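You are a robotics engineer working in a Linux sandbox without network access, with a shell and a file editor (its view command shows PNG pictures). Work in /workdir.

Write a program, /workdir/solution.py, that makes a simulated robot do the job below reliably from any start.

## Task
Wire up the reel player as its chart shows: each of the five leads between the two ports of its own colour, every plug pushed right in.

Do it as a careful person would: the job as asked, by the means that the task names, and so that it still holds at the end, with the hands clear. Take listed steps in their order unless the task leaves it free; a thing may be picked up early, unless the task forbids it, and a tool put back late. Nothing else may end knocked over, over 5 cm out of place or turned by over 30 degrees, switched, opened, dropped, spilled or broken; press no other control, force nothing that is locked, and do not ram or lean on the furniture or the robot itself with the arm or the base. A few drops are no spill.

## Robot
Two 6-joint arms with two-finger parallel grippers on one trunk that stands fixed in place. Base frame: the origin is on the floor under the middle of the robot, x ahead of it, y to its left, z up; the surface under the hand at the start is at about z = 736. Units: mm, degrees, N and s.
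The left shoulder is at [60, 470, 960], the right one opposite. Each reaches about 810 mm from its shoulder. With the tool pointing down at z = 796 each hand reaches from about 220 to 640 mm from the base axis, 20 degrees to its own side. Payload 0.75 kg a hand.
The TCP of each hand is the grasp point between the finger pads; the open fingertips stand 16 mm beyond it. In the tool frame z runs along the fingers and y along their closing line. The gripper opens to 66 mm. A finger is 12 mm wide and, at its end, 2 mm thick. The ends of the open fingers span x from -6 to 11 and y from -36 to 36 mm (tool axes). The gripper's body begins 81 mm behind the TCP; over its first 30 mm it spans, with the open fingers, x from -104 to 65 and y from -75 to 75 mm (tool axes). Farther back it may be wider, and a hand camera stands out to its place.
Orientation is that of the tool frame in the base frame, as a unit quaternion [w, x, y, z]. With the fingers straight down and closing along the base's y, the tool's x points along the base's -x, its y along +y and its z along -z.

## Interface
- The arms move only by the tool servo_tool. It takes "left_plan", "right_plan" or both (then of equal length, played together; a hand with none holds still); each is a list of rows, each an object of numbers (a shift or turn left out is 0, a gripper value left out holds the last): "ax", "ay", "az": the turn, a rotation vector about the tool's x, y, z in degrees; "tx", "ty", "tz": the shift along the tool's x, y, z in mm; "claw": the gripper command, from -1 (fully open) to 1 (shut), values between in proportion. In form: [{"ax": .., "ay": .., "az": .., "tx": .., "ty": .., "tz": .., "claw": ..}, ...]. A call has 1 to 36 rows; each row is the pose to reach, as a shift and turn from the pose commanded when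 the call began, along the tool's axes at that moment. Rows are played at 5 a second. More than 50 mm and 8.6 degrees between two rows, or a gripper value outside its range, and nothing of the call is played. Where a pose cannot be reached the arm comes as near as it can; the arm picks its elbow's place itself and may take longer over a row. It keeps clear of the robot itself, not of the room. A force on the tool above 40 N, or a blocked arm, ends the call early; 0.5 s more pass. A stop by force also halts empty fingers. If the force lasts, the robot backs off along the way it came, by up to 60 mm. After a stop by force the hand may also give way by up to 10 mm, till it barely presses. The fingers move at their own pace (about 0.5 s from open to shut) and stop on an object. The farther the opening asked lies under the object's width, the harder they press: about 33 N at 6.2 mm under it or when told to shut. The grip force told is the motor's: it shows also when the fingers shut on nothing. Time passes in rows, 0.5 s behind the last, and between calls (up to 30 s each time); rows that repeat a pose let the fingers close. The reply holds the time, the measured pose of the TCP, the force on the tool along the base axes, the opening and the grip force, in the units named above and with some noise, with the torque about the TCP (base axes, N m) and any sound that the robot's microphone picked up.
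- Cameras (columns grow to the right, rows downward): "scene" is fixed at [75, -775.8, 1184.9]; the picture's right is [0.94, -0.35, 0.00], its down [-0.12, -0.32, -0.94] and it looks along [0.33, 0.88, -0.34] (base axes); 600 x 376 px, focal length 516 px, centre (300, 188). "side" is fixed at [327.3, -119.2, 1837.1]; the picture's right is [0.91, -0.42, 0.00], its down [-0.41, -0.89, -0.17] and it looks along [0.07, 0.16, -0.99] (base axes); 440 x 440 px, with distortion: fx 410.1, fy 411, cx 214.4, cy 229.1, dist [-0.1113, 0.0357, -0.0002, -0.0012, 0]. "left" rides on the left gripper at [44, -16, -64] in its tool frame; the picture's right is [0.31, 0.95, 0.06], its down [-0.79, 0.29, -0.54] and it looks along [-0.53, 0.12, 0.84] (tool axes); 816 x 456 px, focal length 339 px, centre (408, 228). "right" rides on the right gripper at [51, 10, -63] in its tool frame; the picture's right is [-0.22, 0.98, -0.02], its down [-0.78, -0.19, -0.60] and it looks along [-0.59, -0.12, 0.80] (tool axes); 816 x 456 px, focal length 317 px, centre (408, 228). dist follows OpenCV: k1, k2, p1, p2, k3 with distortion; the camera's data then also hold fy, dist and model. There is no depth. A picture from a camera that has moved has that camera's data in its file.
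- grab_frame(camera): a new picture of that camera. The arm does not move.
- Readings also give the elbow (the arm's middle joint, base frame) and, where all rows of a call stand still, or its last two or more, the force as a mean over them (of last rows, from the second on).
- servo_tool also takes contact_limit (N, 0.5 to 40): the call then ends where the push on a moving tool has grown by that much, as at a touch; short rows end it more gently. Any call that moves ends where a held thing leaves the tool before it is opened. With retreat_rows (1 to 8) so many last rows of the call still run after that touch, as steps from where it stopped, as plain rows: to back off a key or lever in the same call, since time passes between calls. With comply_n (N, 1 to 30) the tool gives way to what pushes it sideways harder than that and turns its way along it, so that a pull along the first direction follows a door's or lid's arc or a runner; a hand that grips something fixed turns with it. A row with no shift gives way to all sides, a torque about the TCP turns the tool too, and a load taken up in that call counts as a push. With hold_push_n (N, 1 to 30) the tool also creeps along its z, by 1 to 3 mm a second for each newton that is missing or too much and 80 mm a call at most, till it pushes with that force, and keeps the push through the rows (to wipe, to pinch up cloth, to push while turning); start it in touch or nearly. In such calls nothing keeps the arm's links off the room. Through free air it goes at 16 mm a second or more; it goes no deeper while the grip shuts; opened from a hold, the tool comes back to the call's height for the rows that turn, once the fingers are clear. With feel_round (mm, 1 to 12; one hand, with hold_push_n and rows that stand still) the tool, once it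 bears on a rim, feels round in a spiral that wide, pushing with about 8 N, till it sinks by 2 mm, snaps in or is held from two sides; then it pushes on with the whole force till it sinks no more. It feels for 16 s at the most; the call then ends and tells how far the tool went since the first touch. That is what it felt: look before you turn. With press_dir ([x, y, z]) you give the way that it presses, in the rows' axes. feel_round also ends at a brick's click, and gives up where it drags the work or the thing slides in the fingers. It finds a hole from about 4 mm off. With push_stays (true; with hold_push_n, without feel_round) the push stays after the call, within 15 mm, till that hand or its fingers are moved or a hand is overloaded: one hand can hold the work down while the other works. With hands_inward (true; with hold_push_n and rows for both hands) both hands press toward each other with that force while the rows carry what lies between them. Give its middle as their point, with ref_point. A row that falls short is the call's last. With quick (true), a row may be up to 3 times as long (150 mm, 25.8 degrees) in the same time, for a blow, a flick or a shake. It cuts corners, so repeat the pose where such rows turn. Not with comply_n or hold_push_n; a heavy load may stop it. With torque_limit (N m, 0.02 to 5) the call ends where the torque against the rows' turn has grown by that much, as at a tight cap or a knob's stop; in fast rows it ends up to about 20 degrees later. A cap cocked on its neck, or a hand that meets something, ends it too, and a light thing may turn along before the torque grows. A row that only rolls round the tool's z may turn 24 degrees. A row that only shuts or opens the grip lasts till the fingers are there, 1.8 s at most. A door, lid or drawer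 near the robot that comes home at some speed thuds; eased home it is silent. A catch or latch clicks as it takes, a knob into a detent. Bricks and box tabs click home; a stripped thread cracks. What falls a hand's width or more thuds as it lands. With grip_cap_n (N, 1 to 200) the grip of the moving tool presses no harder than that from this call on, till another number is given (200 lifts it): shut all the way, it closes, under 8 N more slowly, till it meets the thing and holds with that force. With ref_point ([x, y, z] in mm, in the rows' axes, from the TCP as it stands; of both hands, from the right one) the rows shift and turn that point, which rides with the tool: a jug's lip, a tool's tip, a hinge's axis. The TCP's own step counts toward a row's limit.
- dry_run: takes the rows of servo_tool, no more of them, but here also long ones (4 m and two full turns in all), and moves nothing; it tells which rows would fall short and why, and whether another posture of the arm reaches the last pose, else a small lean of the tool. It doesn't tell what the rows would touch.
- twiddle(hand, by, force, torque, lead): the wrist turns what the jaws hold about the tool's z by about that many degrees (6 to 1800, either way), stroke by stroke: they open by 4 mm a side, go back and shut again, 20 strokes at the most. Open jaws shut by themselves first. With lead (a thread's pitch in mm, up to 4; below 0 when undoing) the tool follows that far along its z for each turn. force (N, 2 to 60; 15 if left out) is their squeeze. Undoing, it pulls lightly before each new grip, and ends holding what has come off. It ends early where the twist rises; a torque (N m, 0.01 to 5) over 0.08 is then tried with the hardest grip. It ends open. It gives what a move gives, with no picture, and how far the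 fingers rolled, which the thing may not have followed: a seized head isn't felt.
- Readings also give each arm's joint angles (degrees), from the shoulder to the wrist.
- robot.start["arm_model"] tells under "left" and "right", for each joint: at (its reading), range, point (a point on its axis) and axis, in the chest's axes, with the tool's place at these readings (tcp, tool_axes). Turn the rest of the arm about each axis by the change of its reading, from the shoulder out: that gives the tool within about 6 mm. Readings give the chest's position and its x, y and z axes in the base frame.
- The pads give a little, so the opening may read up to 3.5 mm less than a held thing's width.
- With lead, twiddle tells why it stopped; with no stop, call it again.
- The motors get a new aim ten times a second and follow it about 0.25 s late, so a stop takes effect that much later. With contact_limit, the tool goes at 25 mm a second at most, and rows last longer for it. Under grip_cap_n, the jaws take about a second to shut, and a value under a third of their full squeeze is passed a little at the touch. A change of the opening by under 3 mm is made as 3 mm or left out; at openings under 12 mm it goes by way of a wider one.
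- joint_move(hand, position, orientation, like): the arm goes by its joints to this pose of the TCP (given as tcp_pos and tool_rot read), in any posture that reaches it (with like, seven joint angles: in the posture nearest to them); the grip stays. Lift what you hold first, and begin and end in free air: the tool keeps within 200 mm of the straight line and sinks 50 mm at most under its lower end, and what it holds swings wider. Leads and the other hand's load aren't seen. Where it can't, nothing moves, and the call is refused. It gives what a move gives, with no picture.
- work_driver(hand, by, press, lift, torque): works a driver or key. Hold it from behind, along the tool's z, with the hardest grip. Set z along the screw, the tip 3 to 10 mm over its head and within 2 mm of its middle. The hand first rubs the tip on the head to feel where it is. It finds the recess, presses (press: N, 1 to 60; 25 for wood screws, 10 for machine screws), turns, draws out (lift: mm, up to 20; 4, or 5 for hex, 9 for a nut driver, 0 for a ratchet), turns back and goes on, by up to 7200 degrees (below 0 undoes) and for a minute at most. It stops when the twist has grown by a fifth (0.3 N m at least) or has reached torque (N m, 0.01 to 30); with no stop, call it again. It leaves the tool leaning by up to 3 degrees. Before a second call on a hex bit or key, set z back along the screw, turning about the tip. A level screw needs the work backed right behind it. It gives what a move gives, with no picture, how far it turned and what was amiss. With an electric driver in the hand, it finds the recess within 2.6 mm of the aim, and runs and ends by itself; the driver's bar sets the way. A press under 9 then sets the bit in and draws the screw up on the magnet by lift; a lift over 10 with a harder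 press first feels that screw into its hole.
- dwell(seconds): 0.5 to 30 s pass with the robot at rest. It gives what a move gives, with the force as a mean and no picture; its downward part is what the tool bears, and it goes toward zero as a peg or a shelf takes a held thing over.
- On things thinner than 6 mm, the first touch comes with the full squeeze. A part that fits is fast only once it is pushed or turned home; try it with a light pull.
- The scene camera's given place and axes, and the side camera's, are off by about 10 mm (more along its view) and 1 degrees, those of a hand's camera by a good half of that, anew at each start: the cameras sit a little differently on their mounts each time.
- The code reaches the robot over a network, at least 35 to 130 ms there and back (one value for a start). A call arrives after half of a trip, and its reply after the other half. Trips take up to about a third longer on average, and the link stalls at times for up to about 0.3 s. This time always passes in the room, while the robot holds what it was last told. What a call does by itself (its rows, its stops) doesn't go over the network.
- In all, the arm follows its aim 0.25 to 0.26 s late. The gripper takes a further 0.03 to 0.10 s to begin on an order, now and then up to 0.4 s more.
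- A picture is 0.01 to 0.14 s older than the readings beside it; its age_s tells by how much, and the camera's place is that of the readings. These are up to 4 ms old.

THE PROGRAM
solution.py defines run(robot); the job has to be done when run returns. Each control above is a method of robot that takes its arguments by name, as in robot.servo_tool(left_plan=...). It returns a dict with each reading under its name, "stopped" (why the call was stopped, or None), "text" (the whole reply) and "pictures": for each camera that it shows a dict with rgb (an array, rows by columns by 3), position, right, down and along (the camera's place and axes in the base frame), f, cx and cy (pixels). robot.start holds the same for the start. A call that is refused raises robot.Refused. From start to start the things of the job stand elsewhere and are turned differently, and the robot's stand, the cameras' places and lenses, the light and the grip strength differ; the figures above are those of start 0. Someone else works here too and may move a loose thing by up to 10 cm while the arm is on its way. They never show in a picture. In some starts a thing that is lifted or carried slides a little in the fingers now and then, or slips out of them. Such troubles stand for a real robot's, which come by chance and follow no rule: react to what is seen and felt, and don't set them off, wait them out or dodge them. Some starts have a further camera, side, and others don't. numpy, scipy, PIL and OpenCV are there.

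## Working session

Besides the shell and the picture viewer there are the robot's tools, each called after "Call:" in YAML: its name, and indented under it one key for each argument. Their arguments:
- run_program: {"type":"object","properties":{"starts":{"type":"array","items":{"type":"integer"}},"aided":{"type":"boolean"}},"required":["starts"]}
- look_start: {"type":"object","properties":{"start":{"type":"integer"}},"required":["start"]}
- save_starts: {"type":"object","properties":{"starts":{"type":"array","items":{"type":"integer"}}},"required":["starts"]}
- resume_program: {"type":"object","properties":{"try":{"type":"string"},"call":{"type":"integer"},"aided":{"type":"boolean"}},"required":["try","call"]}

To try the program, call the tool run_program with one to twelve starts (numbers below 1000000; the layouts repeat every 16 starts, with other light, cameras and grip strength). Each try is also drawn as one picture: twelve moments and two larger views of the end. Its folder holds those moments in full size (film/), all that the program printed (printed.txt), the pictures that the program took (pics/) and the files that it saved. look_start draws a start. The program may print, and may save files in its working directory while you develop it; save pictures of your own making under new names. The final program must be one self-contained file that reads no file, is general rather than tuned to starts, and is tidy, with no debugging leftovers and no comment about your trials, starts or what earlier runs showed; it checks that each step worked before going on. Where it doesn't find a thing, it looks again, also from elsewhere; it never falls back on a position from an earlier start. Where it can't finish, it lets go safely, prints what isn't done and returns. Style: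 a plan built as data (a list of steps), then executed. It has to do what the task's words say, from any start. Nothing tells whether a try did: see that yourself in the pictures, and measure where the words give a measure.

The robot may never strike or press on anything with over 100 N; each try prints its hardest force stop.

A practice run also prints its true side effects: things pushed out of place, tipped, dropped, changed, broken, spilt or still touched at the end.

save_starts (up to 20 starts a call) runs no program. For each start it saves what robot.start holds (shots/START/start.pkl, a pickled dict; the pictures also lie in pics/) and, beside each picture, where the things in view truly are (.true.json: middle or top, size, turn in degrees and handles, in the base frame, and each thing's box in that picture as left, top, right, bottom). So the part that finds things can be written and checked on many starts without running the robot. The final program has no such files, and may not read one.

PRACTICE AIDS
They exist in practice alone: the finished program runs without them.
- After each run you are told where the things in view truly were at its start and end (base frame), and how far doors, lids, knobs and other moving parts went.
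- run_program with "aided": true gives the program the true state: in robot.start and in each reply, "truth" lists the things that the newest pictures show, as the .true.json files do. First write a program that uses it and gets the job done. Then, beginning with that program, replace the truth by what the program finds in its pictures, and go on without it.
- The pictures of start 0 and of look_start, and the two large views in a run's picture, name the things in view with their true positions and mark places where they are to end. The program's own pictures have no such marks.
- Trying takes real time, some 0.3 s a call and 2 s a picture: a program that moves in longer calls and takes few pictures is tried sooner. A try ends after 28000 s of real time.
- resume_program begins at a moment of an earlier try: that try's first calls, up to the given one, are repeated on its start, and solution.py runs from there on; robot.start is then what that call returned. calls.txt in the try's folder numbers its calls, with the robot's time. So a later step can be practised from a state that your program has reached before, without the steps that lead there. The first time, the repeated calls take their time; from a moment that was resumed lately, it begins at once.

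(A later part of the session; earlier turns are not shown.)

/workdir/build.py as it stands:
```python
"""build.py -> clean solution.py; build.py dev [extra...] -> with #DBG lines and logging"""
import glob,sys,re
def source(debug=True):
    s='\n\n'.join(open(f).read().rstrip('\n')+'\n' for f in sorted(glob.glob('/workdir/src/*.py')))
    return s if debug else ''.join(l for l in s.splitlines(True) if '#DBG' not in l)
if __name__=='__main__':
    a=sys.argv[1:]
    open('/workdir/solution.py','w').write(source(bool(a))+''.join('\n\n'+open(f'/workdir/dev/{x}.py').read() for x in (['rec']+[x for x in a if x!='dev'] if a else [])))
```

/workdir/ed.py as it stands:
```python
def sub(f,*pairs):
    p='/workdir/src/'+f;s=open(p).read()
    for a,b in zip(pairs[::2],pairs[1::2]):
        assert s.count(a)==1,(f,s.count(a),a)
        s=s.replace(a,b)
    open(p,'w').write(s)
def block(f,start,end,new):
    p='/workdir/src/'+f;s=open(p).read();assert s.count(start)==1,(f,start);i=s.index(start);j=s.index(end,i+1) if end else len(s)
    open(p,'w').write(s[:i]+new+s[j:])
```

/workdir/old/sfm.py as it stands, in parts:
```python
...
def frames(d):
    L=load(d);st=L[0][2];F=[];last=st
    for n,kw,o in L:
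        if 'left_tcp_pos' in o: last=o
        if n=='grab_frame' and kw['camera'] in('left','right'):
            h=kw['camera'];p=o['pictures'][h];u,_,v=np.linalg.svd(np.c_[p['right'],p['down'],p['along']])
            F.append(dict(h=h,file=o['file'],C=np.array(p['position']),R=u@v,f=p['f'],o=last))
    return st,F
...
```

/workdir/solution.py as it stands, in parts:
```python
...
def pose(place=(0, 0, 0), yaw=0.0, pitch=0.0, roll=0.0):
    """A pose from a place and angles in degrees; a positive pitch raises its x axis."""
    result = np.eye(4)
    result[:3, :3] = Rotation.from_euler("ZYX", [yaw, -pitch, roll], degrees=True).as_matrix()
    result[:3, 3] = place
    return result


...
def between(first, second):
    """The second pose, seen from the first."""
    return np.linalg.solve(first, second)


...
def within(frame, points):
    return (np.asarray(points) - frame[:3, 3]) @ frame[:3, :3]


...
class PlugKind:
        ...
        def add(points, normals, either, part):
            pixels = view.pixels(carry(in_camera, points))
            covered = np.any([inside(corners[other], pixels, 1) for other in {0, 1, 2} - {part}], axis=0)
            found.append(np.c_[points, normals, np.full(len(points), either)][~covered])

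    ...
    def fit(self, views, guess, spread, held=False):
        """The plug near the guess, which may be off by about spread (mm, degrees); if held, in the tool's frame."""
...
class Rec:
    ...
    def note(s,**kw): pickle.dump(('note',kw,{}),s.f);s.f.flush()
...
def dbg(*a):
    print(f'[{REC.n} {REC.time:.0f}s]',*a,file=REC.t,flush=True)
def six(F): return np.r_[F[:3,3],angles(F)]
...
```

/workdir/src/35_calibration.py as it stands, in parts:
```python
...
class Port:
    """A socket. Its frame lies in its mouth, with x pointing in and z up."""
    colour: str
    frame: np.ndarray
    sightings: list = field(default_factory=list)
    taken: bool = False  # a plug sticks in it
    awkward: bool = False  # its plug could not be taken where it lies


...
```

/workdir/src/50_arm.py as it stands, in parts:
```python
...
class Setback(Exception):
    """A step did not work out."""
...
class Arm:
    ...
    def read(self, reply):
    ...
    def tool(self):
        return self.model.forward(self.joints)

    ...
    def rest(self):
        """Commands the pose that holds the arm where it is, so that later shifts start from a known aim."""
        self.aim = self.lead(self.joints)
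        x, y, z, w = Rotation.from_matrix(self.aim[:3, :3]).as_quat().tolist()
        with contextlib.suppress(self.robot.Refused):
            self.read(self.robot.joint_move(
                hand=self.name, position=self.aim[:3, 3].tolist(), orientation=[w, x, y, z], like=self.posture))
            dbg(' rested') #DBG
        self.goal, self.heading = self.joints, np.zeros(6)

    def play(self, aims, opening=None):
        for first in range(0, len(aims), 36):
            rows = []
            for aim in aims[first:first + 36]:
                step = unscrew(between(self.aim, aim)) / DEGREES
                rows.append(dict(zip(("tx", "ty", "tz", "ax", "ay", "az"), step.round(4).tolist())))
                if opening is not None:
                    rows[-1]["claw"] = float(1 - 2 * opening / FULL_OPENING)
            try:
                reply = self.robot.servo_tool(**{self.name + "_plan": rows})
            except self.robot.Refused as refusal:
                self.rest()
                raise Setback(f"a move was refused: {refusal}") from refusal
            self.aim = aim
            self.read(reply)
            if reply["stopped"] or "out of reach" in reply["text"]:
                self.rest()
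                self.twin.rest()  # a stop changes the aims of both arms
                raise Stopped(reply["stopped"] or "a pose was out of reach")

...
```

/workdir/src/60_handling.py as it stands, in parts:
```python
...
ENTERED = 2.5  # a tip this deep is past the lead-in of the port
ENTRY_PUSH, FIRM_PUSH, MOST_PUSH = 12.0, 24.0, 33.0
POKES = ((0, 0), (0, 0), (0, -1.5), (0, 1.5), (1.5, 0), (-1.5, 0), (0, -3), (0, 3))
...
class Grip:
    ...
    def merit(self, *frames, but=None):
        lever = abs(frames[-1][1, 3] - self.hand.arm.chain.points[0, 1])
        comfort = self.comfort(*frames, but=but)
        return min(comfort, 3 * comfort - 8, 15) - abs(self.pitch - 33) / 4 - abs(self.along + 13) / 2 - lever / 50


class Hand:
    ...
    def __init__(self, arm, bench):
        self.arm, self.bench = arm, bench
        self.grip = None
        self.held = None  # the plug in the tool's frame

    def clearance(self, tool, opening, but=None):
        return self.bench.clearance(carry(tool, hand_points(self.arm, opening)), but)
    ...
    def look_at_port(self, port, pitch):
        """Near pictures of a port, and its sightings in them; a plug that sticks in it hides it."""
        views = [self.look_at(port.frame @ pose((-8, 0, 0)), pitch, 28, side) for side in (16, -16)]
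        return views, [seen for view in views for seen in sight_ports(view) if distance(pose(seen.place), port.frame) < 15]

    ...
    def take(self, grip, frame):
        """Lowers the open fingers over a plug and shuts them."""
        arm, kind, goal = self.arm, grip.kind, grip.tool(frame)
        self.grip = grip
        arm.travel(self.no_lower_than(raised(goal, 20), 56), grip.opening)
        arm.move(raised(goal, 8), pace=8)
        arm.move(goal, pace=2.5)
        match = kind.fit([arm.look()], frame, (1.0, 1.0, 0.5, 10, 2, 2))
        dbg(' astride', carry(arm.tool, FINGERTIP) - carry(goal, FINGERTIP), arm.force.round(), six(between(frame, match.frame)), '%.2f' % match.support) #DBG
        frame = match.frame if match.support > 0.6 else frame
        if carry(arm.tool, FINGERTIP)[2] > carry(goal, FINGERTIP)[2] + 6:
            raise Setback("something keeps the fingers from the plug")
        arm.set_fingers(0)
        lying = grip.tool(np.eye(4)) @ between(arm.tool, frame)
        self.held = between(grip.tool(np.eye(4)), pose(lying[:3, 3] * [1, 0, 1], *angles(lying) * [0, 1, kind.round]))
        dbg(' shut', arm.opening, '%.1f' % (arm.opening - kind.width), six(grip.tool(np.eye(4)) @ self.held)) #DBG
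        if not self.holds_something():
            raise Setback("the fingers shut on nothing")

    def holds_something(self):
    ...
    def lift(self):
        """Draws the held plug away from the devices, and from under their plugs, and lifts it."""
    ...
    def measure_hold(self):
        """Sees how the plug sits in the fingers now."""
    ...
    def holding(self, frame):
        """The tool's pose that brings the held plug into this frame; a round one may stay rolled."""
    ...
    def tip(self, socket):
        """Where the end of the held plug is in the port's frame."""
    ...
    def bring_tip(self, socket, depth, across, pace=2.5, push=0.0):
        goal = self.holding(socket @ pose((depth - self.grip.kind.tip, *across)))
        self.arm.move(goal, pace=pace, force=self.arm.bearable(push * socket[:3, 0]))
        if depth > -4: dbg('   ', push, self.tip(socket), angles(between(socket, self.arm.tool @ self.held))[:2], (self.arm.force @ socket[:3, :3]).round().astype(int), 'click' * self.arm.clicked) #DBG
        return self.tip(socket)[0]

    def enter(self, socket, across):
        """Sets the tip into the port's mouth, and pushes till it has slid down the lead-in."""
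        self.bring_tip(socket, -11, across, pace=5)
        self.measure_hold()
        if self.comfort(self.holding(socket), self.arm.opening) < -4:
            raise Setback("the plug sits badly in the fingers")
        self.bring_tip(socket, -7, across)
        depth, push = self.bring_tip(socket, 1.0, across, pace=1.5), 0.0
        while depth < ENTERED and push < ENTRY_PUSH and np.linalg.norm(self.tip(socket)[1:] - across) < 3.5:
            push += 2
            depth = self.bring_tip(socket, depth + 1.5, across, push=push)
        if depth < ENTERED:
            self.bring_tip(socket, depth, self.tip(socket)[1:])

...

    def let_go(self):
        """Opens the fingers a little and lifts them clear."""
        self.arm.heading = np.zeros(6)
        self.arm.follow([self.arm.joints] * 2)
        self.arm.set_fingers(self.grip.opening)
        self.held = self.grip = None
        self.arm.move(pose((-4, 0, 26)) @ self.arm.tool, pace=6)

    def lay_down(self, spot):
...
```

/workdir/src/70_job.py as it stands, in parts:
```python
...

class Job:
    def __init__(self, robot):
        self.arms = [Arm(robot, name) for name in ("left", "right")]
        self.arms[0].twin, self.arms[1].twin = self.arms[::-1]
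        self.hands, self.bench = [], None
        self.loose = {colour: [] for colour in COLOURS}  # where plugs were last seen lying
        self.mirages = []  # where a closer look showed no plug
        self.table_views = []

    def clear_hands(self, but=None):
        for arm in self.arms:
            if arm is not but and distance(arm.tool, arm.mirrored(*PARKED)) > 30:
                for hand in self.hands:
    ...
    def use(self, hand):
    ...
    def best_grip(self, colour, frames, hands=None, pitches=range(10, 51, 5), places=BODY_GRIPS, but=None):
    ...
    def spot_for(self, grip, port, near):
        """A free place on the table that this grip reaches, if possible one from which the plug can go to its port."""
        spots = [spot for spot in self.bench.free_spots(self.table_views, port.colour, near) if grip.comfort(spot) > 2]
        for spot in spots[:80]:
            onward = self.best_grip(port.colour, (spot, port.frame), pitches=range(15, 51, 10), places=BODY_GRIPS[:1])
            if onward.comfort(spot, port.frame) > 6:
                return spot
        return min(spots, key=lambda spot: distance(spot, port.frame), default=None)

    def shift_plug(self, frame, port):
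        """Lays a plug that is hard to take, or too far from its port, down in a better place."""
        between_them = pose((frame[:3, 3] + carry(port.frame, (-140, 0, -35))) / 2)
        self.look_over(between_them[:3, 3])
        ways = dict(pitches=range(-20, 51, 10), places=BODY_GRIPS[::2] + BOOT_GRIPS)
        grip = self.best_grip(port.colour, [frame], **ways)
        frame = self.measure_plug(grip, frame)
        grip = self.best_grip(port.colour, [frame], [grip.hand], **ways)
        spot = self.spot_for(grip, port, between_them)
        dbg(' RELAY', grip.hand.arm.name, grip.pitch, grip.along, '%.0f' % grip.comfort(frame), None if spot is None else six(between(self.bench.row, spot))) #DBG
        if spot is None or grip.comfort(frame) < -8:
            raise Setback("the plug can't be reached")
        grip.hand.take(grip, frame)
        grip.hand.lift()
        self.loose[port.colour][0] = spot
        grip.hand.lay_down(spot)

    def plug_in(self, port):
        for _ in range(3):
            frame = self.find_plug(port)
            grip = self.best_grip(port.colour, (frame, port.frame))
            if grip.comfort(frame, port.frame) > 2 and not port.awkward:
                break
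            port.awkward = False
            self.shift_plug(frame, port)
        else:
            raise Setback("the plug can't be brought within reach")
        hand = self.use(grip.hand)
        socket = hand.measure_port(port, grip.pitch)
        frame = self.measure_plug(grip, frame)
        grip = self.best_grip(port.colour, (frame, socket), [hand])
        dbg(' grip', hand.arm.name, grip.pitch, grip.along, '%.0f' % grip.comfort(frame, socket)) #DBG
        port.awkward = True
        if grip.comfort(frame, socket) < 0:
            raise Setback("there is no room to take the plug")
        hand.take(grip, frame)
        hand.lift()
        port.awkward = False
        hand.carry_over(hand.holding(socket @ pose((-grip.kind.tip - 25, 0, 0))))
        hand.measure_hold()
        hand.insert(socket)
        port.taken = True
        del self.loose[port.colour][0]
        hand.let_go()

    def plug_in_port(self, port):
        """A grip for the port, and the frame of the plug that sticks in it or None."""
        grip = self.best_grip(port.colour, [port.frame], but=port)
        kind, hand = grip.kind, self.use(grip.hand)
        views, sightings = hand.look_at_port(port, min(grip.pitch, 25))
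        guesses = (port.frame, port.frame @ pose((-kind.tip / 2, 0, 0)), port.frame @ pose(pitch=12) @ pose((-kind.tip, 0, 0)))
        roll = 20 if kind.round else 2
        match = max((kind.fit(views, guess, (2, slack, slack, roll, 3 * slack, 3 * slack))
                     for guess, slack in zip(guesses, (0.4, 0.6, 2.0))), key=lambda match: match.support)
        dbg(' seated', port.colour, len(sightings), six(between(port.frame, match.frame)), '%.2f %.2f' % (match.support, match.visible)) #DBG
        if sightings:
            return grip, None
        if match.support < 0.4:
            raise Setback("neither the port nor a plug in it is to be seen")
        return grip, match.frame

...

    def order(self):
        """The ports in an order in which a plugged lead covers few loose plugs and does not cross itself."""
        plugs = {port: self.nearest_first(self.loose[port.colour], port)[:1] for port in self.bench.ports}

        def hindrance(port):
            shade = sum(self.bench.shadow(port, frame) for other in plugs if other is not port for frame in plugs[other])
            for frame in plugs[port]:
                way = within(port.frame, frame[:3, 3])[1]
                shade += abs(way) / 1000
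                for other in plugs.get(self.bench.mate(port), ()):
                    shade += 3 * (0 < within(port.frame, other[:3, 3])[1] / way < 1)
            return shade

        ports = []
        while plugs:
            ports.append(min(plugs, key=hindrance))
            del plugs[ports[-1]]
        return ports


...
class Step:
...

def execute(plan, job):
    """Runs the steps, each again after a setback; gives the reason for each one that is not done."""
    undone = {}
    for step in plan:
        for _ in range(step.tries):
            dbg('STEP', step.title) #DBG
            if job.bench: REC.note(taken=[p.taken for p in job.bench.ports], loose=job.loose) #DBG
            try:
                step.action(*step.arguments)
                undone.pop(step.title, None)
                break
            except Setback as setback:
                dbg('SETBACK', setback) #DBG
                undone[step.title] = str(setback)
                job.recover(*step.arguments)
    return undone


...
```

```bash
cd /workdir && python3 - <<'EOF'
from ed import *
sub('35_calibration.py','''    awkward: bool''','''    pressed: bool = False  # that plug has clicked, or has stood several firm pushes
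    awkward: bool''')
sub('60_handling.py','''ENTRY_PUSH, FIRM_PUSH, MOST_PUSH = 12.0, 24.0, 33.0''','''RIM_PUSH, LEAD_IN_PUSH, MOST_PUSH = 12.0, 20.0, 33.0''',
'''        lever = abs(frames[-1][1, 3] - self.hand.arm.chain.points[0, 1])
        comfort = self.comfort(*frames, but=but)
        return min(comfort, 3 * comfort - 8, 15) - abs(self.pitch - 33) / 4 - abs(self.along + 13) / 2 - lever / 50
''','''        """Best is a roomy grip near the plug's front, in which the joints take little of a push in the last frame."""
        comfort, drag = self.comfort(*frames, but=but), self.hand.arm.drag(self.tool(frames[-1]), frames[-1][:3, 0])
        return min(comfort, 3 * comfort - 8, 15) - abs(self.pitch - 33) / 4 - abs(self.along + 13) / 2 - min(drag, 36) / 2
''')
block('60_handling.py','    def enter(self','    def let_go(self','''    def strays(self, socket, across):
        return np.linalg.norm(self.tip(socket)[1:] - across) > 3

    def enter(self, socket, across):
        """Sets the tip into the port's mouth, and pushes till it has slid down the lead-in."""
        self.bring_tip(socket, -11, across, pace=5)
        self.measure_hold()
        if self.comfort(self.holding(socket), self.arm.opening) < -4:
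            raise Setback("the plug sits badly in the fingers")
        self.bring_tip(socket, -7, across)
        depth = self.bring_tip(socket, 1.0, across, pace=1.5)
        while depth < ENTERED and self.push < (RIM_PUSH if depth < 1 else LEAD_IN_PUSH) and not self.strays(socket, across):
            depth = self.bring_tip(socket, depth + 1.5, across, push=self.push + 2)
        if depth < ENTERED:
            self.bring_tip(socket, depth, self.tip(socket)[1:])

    def press(self, socket):
        """Pushes along the port's axis, harder where the plug sticks, till it has clicked and goes no deeper."""
        depth, *across = self.tip(socket)
        while not self.arm.clicked and self.push < MOST_PUSH:
            before, depth = depth, self.bring_tip(socket, depth + 2, across, push=max(self.push, 5))
            self.push += 3 if depth < before + 0.8 else 1
            if depth > self.grip.kind.tip + 4 or self.strays(socket, across):
                break
        last_push = self.push - 2
        for _ in range(3 if self.arm.clicked else 0):
            before, depth = depth, self.bring_tip(socket, depth + 1.5, across, push=last_push)
            if depth < before + 0.3:
                break
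        dbg(' PRESS', self.grip.kind.colour, self.arm.name, self.grip.pitch, 'push', last_push, self.tip(socket) - [self.grip.kind.tip, 0, 0], self.arm.clicked) #DBG
        self.bring_tip(socket, depth, across)

    def insert(self, socket):
        """Puts the held plug into the port as far as it goes with this grip; tells whether it clicked."""
        self.arm.clicked = False
        for across in POKES:
            with contextlib.suppress(Stopped):
                if self.tip(socket)[0] < ENTERED:
                    self.enter(socket, across)
                if self.tip(socket)[0] >= ENTERED:
                    self.press(socket)
            if self.tip(socket)[0] >= ENTERED:
                return self.arm.clicked
        raise Setback("the plug does not go into the port")

''')
sub('60_handling.py','''        self.held = None  # the plug in the tool's frame
''','''        self.held = None  # the plug in the tool's frame
        self.push = 0.0
''','''        goal = self.holding(socket @ pose((depth - self.grip.kind.tip, *across)))
''','''        goal, self.push = self.holding(socket @ pose((depth - self.grip.kind.tip, *across))), push
''','''        self.grip = grip
''','''        self.grip, self.push = grip, 0.0
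''')
sub('50_arm.py','''            dbg(' rested') #DBG
''','','''                self.rest()
                self.twin''','''                dbg(' STOPPED', str(reply["stopped"])[:90]) #DBG
                self.rest()
                self.twin''')
sub('70_job.py','''        hand.insert(socket)
        port.taken = True
        del self.loose[port.colour][0]
        hand.let_go()
''','''        self.push_in(hand, port, socket)
        del self.loose[port.colour][0]

    def push_in(self, hand, port, socket):
        port.taken = False
        port.pressed = hand.insert(socket)
        port.taken = True
        hand.let_go()
''','''        self.table_views = []

''','''        self.table_views = []
        self.port = None  # the port that is being worked on
        self.checked = set()  # ports whose plugs have been seen right in since a lead was last handled

''')
block('70_job.py','    def plug_in_port','    def order(self','''    def inspect(self, grip, port):
        """The frame of the plug that sticks in this port."""
        kind, hand = grip.kind, self.use(grip.hand)
        views, sightings = hand.look_at_port(port, min(grip.pitch, 25))
        if sightings:
            port.taken = False
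            raise Setback("the plug has come out")
        guesses = (pose(), pose((-kind.tip / 2, 0, 0)), pose(pitch=12) @ pose((-kind.tip, 0, 0)))
        roll = 20 if kind.round else 2
        match = max((kind.fit(views, port.frame @ guess, (2, slack, slack, roll, 3 * slack, 3 * slack))
                     for guess, slack in zip(guesses, (0.4, 0.6, 2.0))), key=lambda match: match.support)
        dbg(' seated', port.colour, hand.arm.name, six(between(port.frame, match.frame)), '%.2f %.2f' % (match.support, match.visible)) #DBG
        if match.support < 0.4:
            raise Setback("neither the port nor a plug in it is to be seen")
        return match.frame

    def connect(self, port):
        """Sees to it that a plug is right in this port."""
        if port in self.checked:
            return
        self.port = port
        if not port.taken:
            self.checked.clear()
            self.plug_in(port)
        for pushes in range(MOST_PUSHES):
            frame = self.inspect(self.best_grip(port.colour, [port.frame], but=port), port)
            if within(port.frame, frame[:3, 3])[0] > -SEATED and (port.pressed or pushes >= ENOUGH_PUSHES):
                port.pressed = True
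                self.checked.add(port)
                return
            self.checked.clear()
            grip = self.best_grip(port.colour, [port.frame], but=port)
            grip.hand.take(grip, frame)
            self.push_in(grip.hand, port, port.frame)
        raise Setback("the plug does not go right in")

    def recover(self):
        """Empties the hands: a plug is left in its port if it sticks there, else it is laid on the table."""
        for hand in self.hands:
            with contextlib.suppress(Setback):
                if hand.holds_something():
                    depth, *across = hand.tip(self.port.frame)
                    self.port.taken = depth > ENTERED and np.linalg.norm(across) < 5
                    if not self.port.taken:
                        hand.lift()
                        spot = self.spot_for(hand.grip, self.port, hand.arm.tool)
                        if spot is not None:
                            self.loose[self.port.colour][:1] = [spot]
                            hand.lay_down(spot)
            with contextlib.suppress(Setback):
                if hand.grip:
                    hand.let_go()

''')
sub('70_job.py','''            frame = self.inspect(self.best_grip(port.colour, [port.frame], but=port), port)
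''','''            frame = self.inspect(grip, port)
''','''            grip = self.best_grip(port.colour, [port.frame], but=port)
            grip.hand.take''','''            grip.hand.take''','''        for pushes in range(MOST''','''        grip = self.best_grip(port.colour, [port.frame], but=port)
        for pushes in range(MOST''','''

class Job:''','''SEATED = 2.2  # a plug that seems to stand out by less looks right in
ENOUGH_PUSHES, MOST_PUSHES = 3, 5  # on a plug that gives no click


class Job:''','''            if onward.comfort(spot, port.frame) > 6:''','''            if onward.comfort(spot @ pose(yaw=-15), spot @ pose(yaw=15), port.frame) > 8:''',
'''            if grip.comfort(frame, port.frame) > 2 and''','''            if grip.comfort(frame, port.frame) > 4 and''')
block('70_job.py','def execute(',None,'''def survey_plan(job):
    return [*(Step(f"steady the {arm.name} arm", arm.rest) for arm in job.arms),
            *(Step(f"find the {arm.name} fingers", job.find_fingers, (arm,)) for arm in job.arms),
            Step("find the ports", job.find_ports)]


def wiring_plan(job):
    """Each port is connected, and then all are gone over till none has needed a hand."""
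    ports = job.bench.ports
    return [Step(f"plug the {port.colour} lead into port {ports.index(port) + 1} from the left", job.connect, (port,), 3)
            for port in job.order() + 3 * ports]


def execute(plan, job):
    """Runs the steps, each again after a setback; gives the reason for each one that is not done."""
    undone = {}
    for step in plan:
        for _ in range(step.tries):
            if not any(a in job.checked for a in step.arguments): dbg('STEP', *[job.bench.ports.index(a) if isinstance(a, Port) else '' for a in step.arguments], step.title[:18]) #DBG
            if job.bench: REC.note(taken=[p.taken for p in job.bench.ports], loose=job.loose) #DBG
            try:
                step.action(*step.arguments)
                undone.pop(step.title, None)
                break
            except Setback as setback:
                dbg('SETBACK', setback) #DBG
                undone[step.title] = str(setback)
                job.recover()
    return undone


def run(robot):
    robot = Rec(robot) #DBG
    job = Job(robot)
    undone = execute(survey_plan(job), job)
    if job.bench:
        undone |= execute([Step("find the plugs", job.find_plugs)], job)
        undone |= execute(wiring_plan(job), job)
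    else:
        undone["plug in the five leads"] = "the ports were not found"
    undone |= execute([Step("clear the hands", job.clear_hands)], job)
    for title, reason in undone.items():
        print(f"Not done: {title} ({reason})")
''')
EOF
cat > sm <<'EOF'
#!/bin/bash
# summary of runs
for r in "$@"; do d=$(ls -d /workdir/runs/${r}*); for e in $d; do echo "== $e $(tail -1 $e/dbg.txt)"; cat $e/printed.txt; grep -E "SETBACK|STOPPED|RELAY|False" $e/dbg.txt | cut -c1-130; done; done
EOF
chmod +x sm; python3 build.py dev && python3 -m pyflakes solution.py 2>&1 | head; python3 -c "import ast;ast.parse(open('solution.py').read())"
```

```text
python3.13: No module named pyflakes
```

Call:
run_program:
  starts: [0,2,4,9]

```text
start 0: the program ran to its end; ended at 1661 s after 1318 calls; force stops 1, the hardest at 40 N; side effects: none; picture: runs/019_start0/film.png
truly, at the start (base frame, mm): red sound lead middle [265.0, -67.0, 738.0]; red sound plug middle [391.0, -62.0, 741.0], turned -105.0 degrees; red sound plug middle [372.0, -132.0, 741.0], turned -105.0 degrees; blue usb lead middle [356.0, 78.0, 738.0]; blue usb plug middle [459.0, 145.0, 740.0], turned -77.0 degrees; blue usb plug middle [480.0, 75.0, 740.0], turned -74.0 degrees; white sound lead middle [261.0, 67.0, 739.0]; white sound plug middle [325.0, 171.0, 741.0], turned -50.0 degrees; white sound plug middle [386.0, 109.0, 741.0], turned -58.0 degrees; green power lead middle [419.0, -249.0, 738.0]; green power plug middle [536.0, -209.0, 742.0], turned -88.0 degrees; green power plug middle [538.0, -281.0, 742.0], turned -88.0 degrees; yellow video lead middle [292.0, 340.0, 738.0]; yellow video plug middle [399.0, 402.0, 741.0], turned -77.0 degrees; yellow video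 plug middle [415.0, 332.0, 741.0], turned -77.0 degrees; tiny paintbrush middle [360.0, -425.0, 779.0], turned 99.0 degrees
truly, at the end (base frame, mm): red sound lead middle [438.0, -157.0, 754.0]; red sound plug middle [517.0, -12.0, 774.0], turned -80.0 degrees; red sound plug middle [558.0, -272.0, 774.0], turned -81.0 degrees; blue usb lead middle [414.0, 14.0, 754.0]; blue usb plug middle [501.0, 74.0, 774.0], turned -83.0 degrees; blue usb plug middle [528.0, -94.0, 774.0], turned -83.0 degrees; white sound lead middle [396.0, 221.0, 762.0]; white sound plug middle [452.0, 389.0, 774.0], turned -80.0 degrees; white sound plug middle [490.0, 159.0, 774.0], turned -80.0 degrees; green power lead middle [466.0, -143.0, 769.0]; green power plug middle [508.0, 30.0, 774.0], turned -79.0 degrees; green power plug middle [541.0, -182.0, 774.0], turned -78.0 degrees; yellow video lead middle [370.0, 176.0, 754.0]; yellow video plug middle [470.0, 268.0, 774.0], turned -81.0 degrees; yellow video plug middle [494.0, 116.0, 774.0], turned -82.0 degrees; tiny paintbrush middle [360.0, -425.0, 779.0], turned 99.0 degrees

start 2: the program ran to its end; ended at 1258 s after 995 calls; force stops 3, the hardest at 40 N; side effects: none; picture: runs/019_start2/film.png
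truly, at the start (base frame, mm): red sound lead middle [269.0, -132.0, 751.0]; red sound plug middle [390.0, -168.0, 753.0], turned -122.0 degrees; red sound plug middle [354.0, -231.0, 753.0], turned -123.0 degrees; blue usb lead middle [310.0, -103.0, 750.0]; blue usb plug middle [415.0, -37.0, 752.0], turned -76.0 degrees; blue usb plug middle [436.0, -107.0, 752.0], turned -75.0 degrees; white sound lead middle [272.0, 51.0, 750.0]; white sound plug middle [385.0, 109.0, 753.0], turned -80.0 degrees; white sound plug middle [398.0, 38.0, 753.0], turned -80.0 degrees; green power lead middle [270.0, -339.0, 750.0]; green power plug middle [392.0, -309.0, 754.0], turned -93.0 degrees; green power plug middle [388.0, -381.0, 754.0], turned -93.0 degrees; yellow video lead middle [401.0, 250.0, 750.0]; yellow video plug middle [526.0, 256.0, 753.0], turned -104.0 degrees; yellow video plug middle [508.0, 187.0, 753.0], turned -104.0 degrees; ribbed waist ring middle [297.0, -544.0, 755.0], turned -98.0 degrees
truly, at the end (base frame, mm): red sound lead middle [358.0, -282.0, 768.0]; red sound plug middle [478.0, -170.0, 789.0], turned -98.0 degrees; red sound plug middle [444.0, -424.0, 789.0], turned -98.0 degrees; blue usb lead middle [364.0, -143.0, 767.0]; blue usb plug middle [488.0, -77.0, 789.0], turned -97.0 degrees; blue usb plug middle [465.0, -244.0, 789.0], turned -99.0 degrees; white sound lead middle [411.0, 142.0, 767.0]; white sound plug middle [535.0, 240.0, 789.0], turned -98.0 degrees; white sound plug middle [504.0, 17.0, 789.0], turned -98.0 degrees; green power lead middle [359.0, -214.0, 769.0]; green power plug middle [483.0, -123.0, 789.0], turned -98.0 degrees; green power plug middle [454.0, -332.0, 789.0], turned -98.0 degrees; yellow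 video lead middle [421.0, 106.0, 771.0]; yellow video plug middle [516.0, 119.0, 789.0], turned -98.0 degrees; yellow video plug middle [495.0, -29.0, 789.0], turned -99.0 degrees; hourglass middle [483.0, 429.0, 818.0], turned -98.0 degrees

start 4: the program ran to its end; ended at 1585 s after 1244 calls; force stops 8, the hardest at 40 N; side effects: none; picture: runs/019_start4/film.png
truly, at the start (base frame, mm): red sound lead middle [322.0, -62.0, 750.0]; red sound plug middle [446.0, -32.0, 752.0], turned -89.0 degrees; red sound plug middle [440.0, -104.0, 752.0], turned -95.0 degrees; blue usb lead middle [360.0, -19.0, 749.0]; blue usb plug middle [406.0, 90.0, 752.0], turned -45.0 degrees; blue usb plug middle [472.0, 48.0, 752.0], turned -42.0 degrees; white sound lead middle [275.0, 182.0, 749.0]; white sound plug middle [365.0, 270.0, 752.0], turned -63.0 degrees; white sound plug middle [398.0, 206.0, 752.0], turned -63.0 degrees; green power lead middle [487.0, -294.0, 749.0]; green power plug middle [583.0, -216.0, 753.0], turned -68.0 degrees; green power plug middle [610.0, -282.0, 753.0], turned -68.0 degrees; yellow video lead middle [348.0, 247.0, 750.0]; yellow video plug middle [415.0, 351.0, 752.0], turned -50.0 degrees; yellow video plug middle [461.0, 296.0, 752.0], turned -50.0 degrees; tiny paintbrush middle [417.0, -383.0, 789.0], turned 103.0 degrees
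truly, at the end (base frame, mm): red sound lead middle [484.0, -86.0, 774.0]; red sound plug middle [545.0, 37.0, 786.0], turned -77.0 degrees; red sound plug middle [602.0, -218.0, 786.0], turned -78.0 degrees; blue usb lead middle [455.0, -13.0, 765.0]; blue usb plug middle [523.0, 122.0, 786.0], turned -74.0 degrees; blue usb plug middle [561.0, -43.0, 786.0], turned -77.0 degrees; white sound lead middle [374.0, 300.0, 766.0]; white sound plug middle [454.0, 435.0, 786.0], turned -77.0 degrees; white sound plug middle [506.0, 210.0, 786.0], turned -78.0 degrees; green power lead middle [450.0, -48.0, 769.0]; green power plug middle [533.0, 79.0, 786.0], turned -76.0 degrees; green power plug middle [580.0, -128.0, 787.0], turned -78.0 degrees; yellow video lead middle [386.0, 213.0, 765.0]; yellow video plug middle [480.0, 315.0, 786.0], turned -77.0 degrees; yellow video plug middle [513.0, 167.0, 786.0], turned -77.0 degrees; tiny paintbrush middle [417.0, -383.0, 789.0], turned 103.0 degrees

start 9: the program ran to its end; ended at 1259 s after 1001 calls; force stops 2, the hardest at 44 N; side effects: none; picture: runs/019_start9/film.png
truly, at the start (base frame, mm): red sound lead middle [319.0, -190.0, 744.0]; red sound plug middle [396.0, -89.0, 745.0], turned -54.0 degrees; red sound plug middle [440.0, -149.0, 745.0], turned -58.0 degrees; blue usb lead middle [276.0, -35.0, 744.0]; blue usb plug middle [381.0, 32.0, 745.0], turned -74.0 degrees; blue usb plug middle [400.0, -38.0, 745.0], turned -74.0 degrees; white sound lead middle [332.0, 21.0, 743.0]; white sound plug middle [443.0, 83.0, 745.0], turned -77.0 degrees; white sound plug middle [459.0, 13.0, 745.0], turned -77.0 degrees; green power lead middle [312.0, -219.0, 744.0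]; green power plug middle [438.0, -229.0, 747.0], turned -108.0 degrees; green power plug middle [411.0, -292.0, 746.0], turned -110.0 degrees; yellow video lead middle [300.0, 215.0, 743.0]; yellow video plug middle [385.0, 306.0, 746.0], turned -60.0 degrees; yellow video plug middle [422.0, 244.0, 746.0], turned -60.0 degrees; hourglass middle [394.0, 525.0, 809.0], turned -87.0 degrees
truly, at the end (base frame, mm): red sound lead middle [467.0, -171.0, 771.0]; red sound plug middle [501.0, -63.0, 781.0], turned -87.0 degrees; red sound plug middle [514.0, -320.0, 781.0], turned -88.0 degrees; blue usb lead middle [385.0, -50.0, 760.0]; blue usb plug middle [494.0, 29.0, 781.0], turned -87.0 degrees; blue usb plug middle [502.0, -139.0, 781.0], turned -92.0 degrees; white sound lead middle [394.0, 202.0, 774.0]; white sound plug middle [482.0, 349.0, 781.0], turned -87.0 degrees; white sound plug middle [493.0, 122.0, 781.0], turned -87.0 degrees; green power lead middle [427.0, -129.0, 768.0]; green power plug middle [507.0, -228.0, 781.0], turned -88.0 degrees; green power plug middle [497.0, -18.0, 781.0], turned -85.0 degrees; yellow video lead middle [375.0, 165.0, 761.0]; yellow video plug middle [485.0, 227.0, 781.0], turned -87.0 degrees; yellow video plug middle [492.0, 77.0, 781.0], turned -88.0 degrees; tiny paintbrush middle [306.0, -450.0, 784.0], turned 93.0 degrees
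```

```bash
cd /workdir; ./sm 019 02
```

```text
== /workdir/runs/019_start0 [1316 1657s] STEP clear the hands
[705 888s] SETBACK no loose plug is to be seen
[750 952s] SETBACK no loose plug is to be seen
[795 1017s] SETBACK no loose plug is to be seen
[936 1188s] SETBACK the plug does not go into the port
[940 1197s]  STOPPED stopped in row 15 (right hand): the force on the tool passed its limit at 40 N (the readin
[1027 1309s] SETBACK the plug does not go into the port
[1120 1430s] SETBACK the plug does not go into the port
== /workdir/runs/019_start2 [993 1253s] STEP clear the hands
[294 385s]  RELAY left 20 -13 20 [-84.0 161.8 5.8 -0.0 -0.0 0.0]
[508 674s] SETBACK the plug does not go into the port
[774 1003s]  RELAY right 30 -34 22 [-64.0 -198.2 6.0 -0.0 -0.0 0.0]
[872 1122s]  STOPPED stopped in row 1 (left hand): the force on the tool passed its limit at 40 N (the readings
[897 1148s]  STOPPED stopped in row 1 (left hand): the force on the tool passed its limit at 40 N (the readings
[922 1173s]  STOPPED stopped in row 1 (left hand): the force on the tool passed its limit at 40 N (the readings
== /workdir/runs/019_start4 [1242 1580s] STEP clear the hands
[508 649s]  STOPPED stopped in row 1 (left hand): the force on the tool passed its limit at 40 N (the readings
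[533 676s]  STOPPED stopped in row 1 (left hand): the force on the tool passed its limit at 40 N (the readings
[559 703s]  STOPPED stopped in row 1 (left hand): the force on the tool passed its limit at 40 N (the readings
[585 729s]  STOPPED stopped in row 1 (left hand): the force on the tool passed its limit at 40 N (the readings
[609 755s]  STOPPED stopped in row 1 (left hand): the force on the tool passed its limit at 40 N (the readings
[632 780s]  STOPPED stopped in row 1 (left hand): the force on the tool passed its limit at 40 N (the readings
[637 787s] SETBACK the plug does not go right in
[659 808s]  PRESS red left 45 push 31 [-1.5 -2.2 -1.3] False
[681 832s]  STOPPED stopped in row 1 (left hand): the force on the tool passed its limit at 40 N (the readings
[734 896s]  RELAY right 20 -13 28 [-64.0 -63.7 5.6 0.0 -0.0 0.0]
[769 969s]  RELAY right 30 -13 25 [-104.0 -33.7 5.6 0.0 -0.0 0.0]
[867 1097s] SETBACK the plug does not go into the port
[1080 1384s] SETBACK the plug does not go into the port
[1142 1467s]  STOPPED stopped in row 1 (right hand): the force on the tool passed its limit at 40 N (the reading
== /workdir/runs/019_start9 [999 1255s] STEP clear the hands
[628 774s] SETBACK the plug does not go into the port
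[729 898s]  RELAY right 10 -13 19 [-84.0 -108.1 5.9 0.0 -0.0 0.0]
[776 968s]  STOPPED stopped in row 23 (right hand): the force on the tool passed its limit at 44 N (the readin
[778 969s] SETBACK stopped in row 23 (right hand): the force on the tool passed its limit at 44 N (the readings are from after the
[782 979s]  STOPPED stopped in row 11 (right hand): the force on the tool passed its limit at 40 N (the readinls: cannot access '/workdir/runs/02*': No such file or directory
```

```bash
cd /workdir && ls runs/019_start0 runs/019_start0/film | head -30; for r in 0 2 4 9; do echo == $r; grep -E "STEP [0-9]|PRESS| grip|seated" runs/019_start$r/dbg.txt | cut -c1-100 | awk '/STEP/{printf "\n%s %s %s",$1,$4,$7;next}{$1="";$2="";printf " |%s",$0}' | sed 's/seated [a-z]* [a-z]*/S/g; s/PRESS [a-z]* [a-z]* [0-9]* push/P/g' | cut -c1-260 | head -17; done
```

```text
runs/019_start0:
calls.txt
dbg.txt
film
film.png
log.pkl
pics
printed.txt
solution.py

runs/019_start0/film:
00_0s.png
01_53s.png
02_106s.png
03_159s.png
04_249s.png
05_382s.png
06_590s.png
07_770s.png
08_948s.png
09_1109s.png
10_1369s.png
11_1661s.png
== 0

[96 6 red |  grip right 35 -13 29 |  P 13.0 [-1.2 -0.4 0.1] True |  S [-0.7 0.1 1.3 0.0 -0.1 -1.4] 0.78 1.00
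[155 7 blue |  grip right 45 -13 16 |  P 12.0 [-1.2 -0.5 0.1] True |  S [-1.0 0.0 1.4 0.2 1.0 1.8] 0.77 1.00
[227 4 blue |  grip left 35 -13 27 |  P 13.0 [-1.8 0.4 -0.4] True |  S [-1.2 0.1 0.3 -0.3 2.3 -1.6] 0.83 1.00
[287 2 white |  grip left 35 -13 23 |  P 20.0 [-0.9 0.8 1.2] True |  S [-0.9 0.0 0.7 0.1 1.2 0.2] 0.72 1.00
[348 3 yellow |  grip left 30 -13 6 |  P 18.0 [-0.5 0.8 -0.9] True |  S [-1.1 0.1 0.1 -0.3 2.8 -0.7] 0.82 1.00
[409 1 yellow |  grip left 30 -13 15 |  P 19.0 [0.1 1.1 0.2] True |  S [0.1 0.0 0.0 -0.3 1.1 -1.2] 0.80 1.00
[470 0 white |  grip left 15 -13 13 |  P 24.0 [0.9 0.8 0.4] True |  S [-1.4 -0.3 0.8 1.2 0.7 -0.6] 0.73 1.00
[534 5 green |  grip right 40 -13 10 |  P 14 [-0.1 -0.6 -0.9] True |  S [-1.2 0.3 0.4 -0.5 1.1 -1.1] 0.87 1.00
[595 8 green |  grip right 30 -13 16 |  P 25.0 [0.0 -0.7 -0.8] True |  S [-1.2 0.2 1.4 0.3 1.7 12.3] 0.76 1.00
[660 9 red
[705 9 red
[750 9 red
[795 0 white |  S [-0.9 -0.2 0.2 1.0 1.3 -0.0] 0.70 1.00
[802 1 yellow |  S [-0.4 0.1 0.1 -0.4 1.1 -1.1] 0.86 1.00
[808 2 white |  S [-0.5 -0.1 0.4 0.2 2.1 0.3] 0.75 1.00
[814 3 yellow |  S [-1.0 0.0 0.3 -1.3 1.8 -0.8] 0.80 1.00
== 2

[97 2 white |  grip left 35 -13 26 |  P 13.0 [0.3 -0.1 0.4] True |  S [-0.6 -0.6 1.1 0.3 1.8 0.7] 0.77 1.00
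[157 6 red |  grip right 35 -13 23 |  P 14 [1.2 0.0 -0.1] True |  S [-0.6 -0.1 0.4 0.1 -0.5 0.3] 0.96 1.00
[219 4 blue |  grip right 35 -13 21 |  P 14.0 [-0.3 0.6 -0.7] True |  S [-1.1 -0.0 0.3 0.1 2.4 0.3] 0.88 1.00
[276 3 yellow |  grip left 40 -13 8 |  P 10.0 [-0.8 0.0 1.1] True |  S [-0.7 -0.2 0.4 -0.0 -0.6 0.1] 0.91 1.00
[369 1 yellow |  grip left 35 -13 16 |  P 9 [0.3 -0.1 0.8] True |  S [-0.7 -0.8 1.0 0.1 0.2 -0.6] 0.92 1.00
[426 0 white |  grip left 25 -13 16
[517 0 white |  grip left 25 -13 16 |  P 12 [0.5 0.2 -0.4] True |  S [-1.6 -0.4 1.4 0.3 0.1 0.9] 0.75 1.00
[576 9 red |  grip right 15 -13 15 |  P 14 [1.2 0.1 -0.6] True |  S [0.1 -0.6 0.1 -0.7 -1.0 0.6] 0.96 1.00
[637 7 blue |  grip right 25 -13 14 |  P 18 [0.0 0.2 -0.9] True |  S [-0.8 0.2 0.1 0.0 2.1 0.9] 0.88 1.00
[696 5 green |  grip right 10 -17 15 |  P 20.0 [1.4 0.3 -1.2] True |  S [-0.4 -0.0 0.3 -0.3 0.5 0.2] 0.94 1.00
[757 8 green |  grip right 20 -13 15 |  P 12 [1.2 0.0 -0.5] True |  S [-0.3 0.1 0.2 -0.2 0.2 7.4] 0.96 1.00
[843 0 white |  S [-2.0 -0.4 1.4 0.3 0.2 0.9] 0.76 1.00
[852 1 yellow |  S [-2.5 -0.1 0.8 -3.7 -0.0 -1.7] 0.83 1.00 |  S [-0.8 -0.6 1.2 0.2 -0.2 -1.0] 0.90 1.00 |  S [-0.6 -0.6 1.0 0.0 0.2 -0.9] 0.91 1.00 |  S [-0.8 -0.6 1.0 0.2 0.1 -1.3] 0.93 1.00
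[933 2 white |  S [-0.3 -0.3 0.7 -0.3 1.5 1.3] 0.74 1.00
[939 3 yellow |  S [-1.1 -0.0 0.2 -1.3 0.3 0.5] 0.91 1.00
[948 4 blue |  S [-1.0 -0.2 0.3 1.0 1.6 0.4] 0.87 1.00
== 4

[96 4 blue |  grip left 35 -13 30 |  P 18.0 [-1.1 -0.2 -1.0] True |  S [-1.0 0.0 -0.1 0.1 2.9 0.3] 0.90 1.00
[157 2 white |  grip left 35 -13 24 |  P 22.0 [0.2 -0.4 0.2] True |  S [-0.9 -0.2 0.5 0.4 -0.3 -0.6] 0.82 1.00
[220 0 white |  grip left 15 -13 18 |  P 14 [-0.5 0.1 -0.5] True |  S [-1.8 -0.3 0.2 0.5 0.1 0.2] 0.76 1.00
[279 3 yellow |  grip left 35 -13 21 |  P 19.0 [-0.5 -0.4 -0.0] True |  S [-0.4 -0.0 0.0 0.1 0.4 -1.3] 0.86 1.00
[339 1 yellow |  grip left 35 -13 16 |  P 12.0 [0.1 0.0 -0.6] True |  S [-0.9 0.0 0.1 0.1 -0.4 0.3] 0.94 1.00
[396 7 blue |  grip right 35 -13 17 |  P 12.0 [-0.5 0.8 -0.2] True |  S [-0.3 0.0 0.2 0.2 -0.1 1.4] 0.82 1.00
[457 6 red |  grip left 45 -13 19 |  S [-5.2 -0.6 0.1 1.3 -1.1 -1.4] 0.96 1.00 |  S [-4.3 -0.6 -0.3 1.2 1.1 -3.4] 0.96 1.00 |  S [-4.6 -0.7 0.1 1.7 -0.7 -6.9] 0.97 1.00 |  S [-4.3 -0.6 -0.1 1.7 0.6 -8.9] 0.97 1.00 |  S [-4.5 -0.5 0.4 1.1 0.2 -13.2] 0.96 1.00
[637 6 red |  S [-3.6 -0.4 -0.3 1.2 1.1 -14.8] 0.96 1.00 |  P 31 [-1.5 -2.2 -1.3] False |  S [-2.9 -0.3 0.2 0.9 0.2 -25.6] 0.90 1.00 |  S [-2.3 -0.6 0.1 0.7 0.2 -30.5] 0.93 1.00 |  P 21 [-1.3 -1.2 0.2] True |  S [-1.8 -0.3 0.6 0.7 -0.5 29.3] 0.90 1.00
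[716 5 green |  grip left 30 -13 13
[877 5 green |  grip left 35 -13 20 |  P 10 [0.8 -0.1 -1.5] True |  S [-1.1 -0.3 0.2 0.1 2.6 -0.3] 0.92 1.00
[933 9 red |  grip right 30 -13 19 |  P 20.0 [0.7 0.4 -0.7] True |  S [-0.2 -0.1 -0.3 -0.8 -0.4 -1.6] 0.85 1.00
[998 8 green |  grip right 35 -13 20
[1090 8 green |  grip right 35 -13 20 |  S [-3.6 -0.2 0.0 -0.1 -2.0 6.3] 0.84 1.00 |  P 19 [0.2 0.0 0.2] True |  S [0.0 -0.1 0.0 -0.3 -1.5 6.9] 0.83 1.00
[1178 0 white |  S [-1.4 -0.3 -0.1 0.5 1.4 0.3] 0.77 1.00
[1187 1 yellow |  S [-0.5 0.3 -0.1 0.1 -0.1 0.5] 0.93 1.00
[1195 2 white |  S [-0.5 0.1 0.1 -0.4 0.9 -0.6] 0.79 1.00
== 9

[96 6 red |  grip right 20 -13 16 |  P 13 [0.9 0.1 -0.7] True |  S [0.4 0.3 -0.1 -0.2 -0.1 -1.2] 0.81 1.00
[153 9 red |  grip right 20 -13 14 |  P 26 [0.5 0.0 0.3] True |  S [-0.3 -0.2 -0.2 -0.4 -0.0 -1.1] 0.85 1.00
[216 7 blue |  grip right 35 -13 20 |  P 20.0 [-1.3 0.0 -0.8] True |  S [-1.3 0.2 0.2 -0.3 2.0 2.0] 0.80 1.00
[278 0 white |  grip left 15 -13 18 |  P 25.0 [-0.9 -0.1 0.7] True |  S [-1.2 0.0 0.9 0.5 -1.4 1.7] 0.69 1.00
[343 2 white |  grip left 25 -13 21 |  P 16 [-0.2 0.5 0.1] True |  S [-0.0 -0.0 0.5 -0.5 1.9 2.0] 0.62 1.00
[403 4 blue |  grip left 35 -13 31 |  P 19.0 [-0.2 0.4 -0.9] True |  S [-0.8 -0.5 0.4 0.4 1.5 -0.4] 0.71 1.00
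[467 3 yellow |  grip left 35 -13 21 |  P 16.0 [-0.7 0.0 -0.4] True |  S [-1.3 -0.2 0.7 -0.4 1.0 -0.6] 0.80 1.00
[527 1 yellow |  grip left 35 -13 15
[638 1 yellow |  grip left 30 -13 15 |  P 19.0 [-0.4 0.4 0.4] True |  S [-0.6 -0.0 0.5 -0.2 0.5 -0.4] 0.88 1.00
[696 5 green |  grip right 35 -13 25
[787 5 green |  grip right 35 -13 25 |  P 17.0 [-0.5 -0.0 0.5] True |  S [-0.6 0.5 0.5 1.0 -2.0 5.9] 0.81 1.00
[874 8 green |  grip right 30 -13 14 |  P 14.0 [0.0 0.1 -0.2] True |  S [-0.4 -0.0 0.2 -0.5 0.5 12.8] 0.82 1.00
[935 0 white |  S [-1.0 0.1 0.5 0.3 0.8 5.0] 0.66 1.00
[944 1 yellow |  S [-0.5 -0.0 0.4 -0.2 0.6 -0.3] 0.91 1.00
[952 2 white |  S [-1.0 -0.2 0.9 0.1 1.5 1.4] 0.68 1.00
[958 3 yellow |  S [-1.2 -0.0 0.8 -1.4 0.1 -0.7] 0.79 1.00
```

```bash
cd /workdir && ./lg 019_start2 436 486 | grep -v " plug"; echo; ./lg 019_start2 528 566 | grep -v " plug"; echo; ./lg 019_start9 536 600 | grep -v " plug" | awk 'NR<22||/held|     0.0/'
```

```text
[437 577s]  port 2 [-0.2 -0.4 0.8]
[448 590s]  lies [-131.3 204.8 5.2 29.6 0.8 0.2]
[448 590s]  grip left 25 -13 16
[453 596s]  astride [-0.3 0.3 0.7] [-6.0 7.0 8.0] [-0.1 -0.4 0.1 0.1 -1.0 -0.3] 0.72
[454 598s]  shut 10.9 -1.7 [0.3 0.0 -0.7 0.0 -0.2 -0.2]
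[460 610s]  held [0.7 -0.1 -0.0 0.2 0.6 1.5] 0.56 0.56
[463 613s]  held [1.4 0.1 -0.5 0.4 0.6 -0.7] 0.53 0.52
[465 616s]     0.0 [-3.7 -20.4 1.2] [-2.2 0.3] [-10  -1   2] 
[466 619s]     0.0 [-3.0 -23.9 1.6] [-0.3 0.1] [-8  4  3] 
[469 622s]  held [1.8 0.1 -0.6 0.4 0.8 -0.3] 0.56 0.56
[471 624s]     0.0 [-4.0 -20.3 1.7] [-2.3 0.2] [-10   0   1] 
[472 627s]     0.0 [-4.0 -23.7 2.3] [-0.1 0.1] [-8  4  3] 
[475 630s]  held [2.0 0.1 -0.7 0.3 0.9 -0.5] 0.57 0.57
[477 633s]     0.0 [-4.1 -19.4 -0.7] [-2.2 0.2] [-10  -1   1] 
[481 638s]  held [1.9 0.1 -0.7 0.3 0.9 -0.5] 0.52 0.52
[483 641s]     0.0 [-3.5 -19.8 2.7] [-2.0 0.4] [-10   0   2] 
[484 643s]     0.0 [-2.7 -23.0 3.3] [-0.3 0.0] [-8  5  2] 

[538 716s]  lies [-104.8 317.4 5.3 45.1 0.1 0.1]
[538 716s]  grip left 25 -13 16
[543 722s]  astride [0.8 0.8 0.6] [-4.0 4.0 6.0] [0.5 -0.5 0.1 -0.2 -0.0 0.3] 0.76
[544 723s]  shut 10.9 -1.7 [-0.3 0.0 -0.5 0.0 -0.2 0.3]
[551 737s]  held [-0.3 0.0 -0.1 0.3 0.2 0.7] 0.69 0.69
[554 740s]  held [0.3 0.1 -0.4 0.5 0.2 0.6] 0.60 0.62
[556 743s]     0.0 [1.9 -0.4 -0.1] [0.0 0.1] [-10   3   1] 
[557 744s]     2.0 [3.5 0.3 -0.2] [0.1 -0.3] [-10   4   2] 
[558 745s]     5 [6.3 0.3 -0.3] [0.0 -0.1] [-15   4   2] 
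[559 746s]     6 [8.6 0.0 -0.2] [0.3 -0.2] [-14   2   2] 
[560 747s]     7 [9.6 0.3 -0.4] [0.1 -0.3] [-17   4   4] 
[561 747s]     8 [10.5 0.2 -0.3] [0.1 -0.3] [-26   7   6] 
[562 748s]     9 [10.8 0.3 -0.2] [0.1 -0.3] [-26   6   7] 
[563 749s]     12 [12.7 0.3 -0.4] [0.3 -0.2] [-25   5   4] 
[564 750s]     13 [14.1 0.2 -0.4] [0.3 -0.2] [-27   5   4] click
[565 750s]     12 [14.4 0.2 -0.4] [0.2 -0.2] [-26   4   3] click
[566 751s]     12 [14.4 0.2 -0.4] [0.2 -0.2] [-27   5   4] click
[566 751s]  PRESS white left 25 push 12 [0.5 0.2 -0.4] True

[538 677s]  port 2 [0.2 0.0 -0.1]
[549 691s]  lies [-98.0 314.8 5.7 29.3 -0.3 -0.9]
[549 691s]  grip left 35 -13 15
[554 697s]  astride [-0.1 0.2 0.3] [-8.0 6.0 12.0] [0.2 -0.2 -0.1 -0.1 -0.3 1.1] 0.80
[555 699s]  shut 20.5 -0.6 [-0.5 0.0 -0.6 0.0 -0.7 0.0]
[561 708s]  held [0.4 0.3 -0.7 0.3 -0.4 -0.3] 0.69 0.69
[564 711s]  held [0.1 0.3 -0.3 0.4 0.3 -0.4] 0.63 0.63
[566 714s]     0.0 [-0.6 3.1 -1.7] [0.7 -0.3] [-10   9   4] 
[567 715s]     0.0 [-0.9 4.3 -3.3] [0.0 -0.2] [ 8 -6 -7] 
[570 717s]  held [-0.1 -0.1 -0.2 -0.1 0.3 -0.1] 0.63 0.64
[572 720s]     0.0 [-0.5 2.6 -1.9] [0.3 -0.3] [-12  10   6] 
[573 721s]     0.0 [-0.5 2.4 -2.0] [0.3 0.1] [ 2 -4  3] 
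[576 724s]  held [-0.7 -0.3 0.0 -0.3 0.2 0.1] 0.63 0.63
[578 726s]     0.0 [-1.5 2.2 -3.2] [0.1 -0.3] [-9  8  5] 
[579 727s]     2.0 [-1.4 2.0 -3.3] [0.6 -0.3] [-10   7   5] 
[580 728s]     4.0 [-1.4 2.0 -3.4] [0.2 -0.4] [-6  0 -3] 
[581 729s]     6.0 [-1.4 1.9 -3.2] [0.2 -0.3] [-7 -1 -6] 
[582 730s]     8.0 [-1.3 1.9 -3.3] [0.1 -0.4] [-7 -2 -8] 
[583 730s]     10.0 [-1.3 1.9 -3.1] [0.3 -0.3] [-10  -2  -9] 
[584 731s]     12.0 [-1.2 1.9 -3.0] [0.1 -0.3] [-12   0  -8] 
[585 732s]     0.0 [-1.4 3.1 -2.4] [0.2 0.0] [ 7 -6 -6] 
[588 734s]  held [-0.6 -0.4 0.0 -0.4 0.3 0.4] 0.68 0.68
[590 737s]     0.0 [-1.1 2.0 -0.4] [0.4 -0.3] [-9  7  5] 
[597 743s]     0.0 [-1.0 2.7 1.5] [0.4 0.0] [ 7 -6 -7] 
[600 746s]  held [-0.6 -0.3 -0.0 -0.2 0.0 -0.1] 0.65 0.65
```

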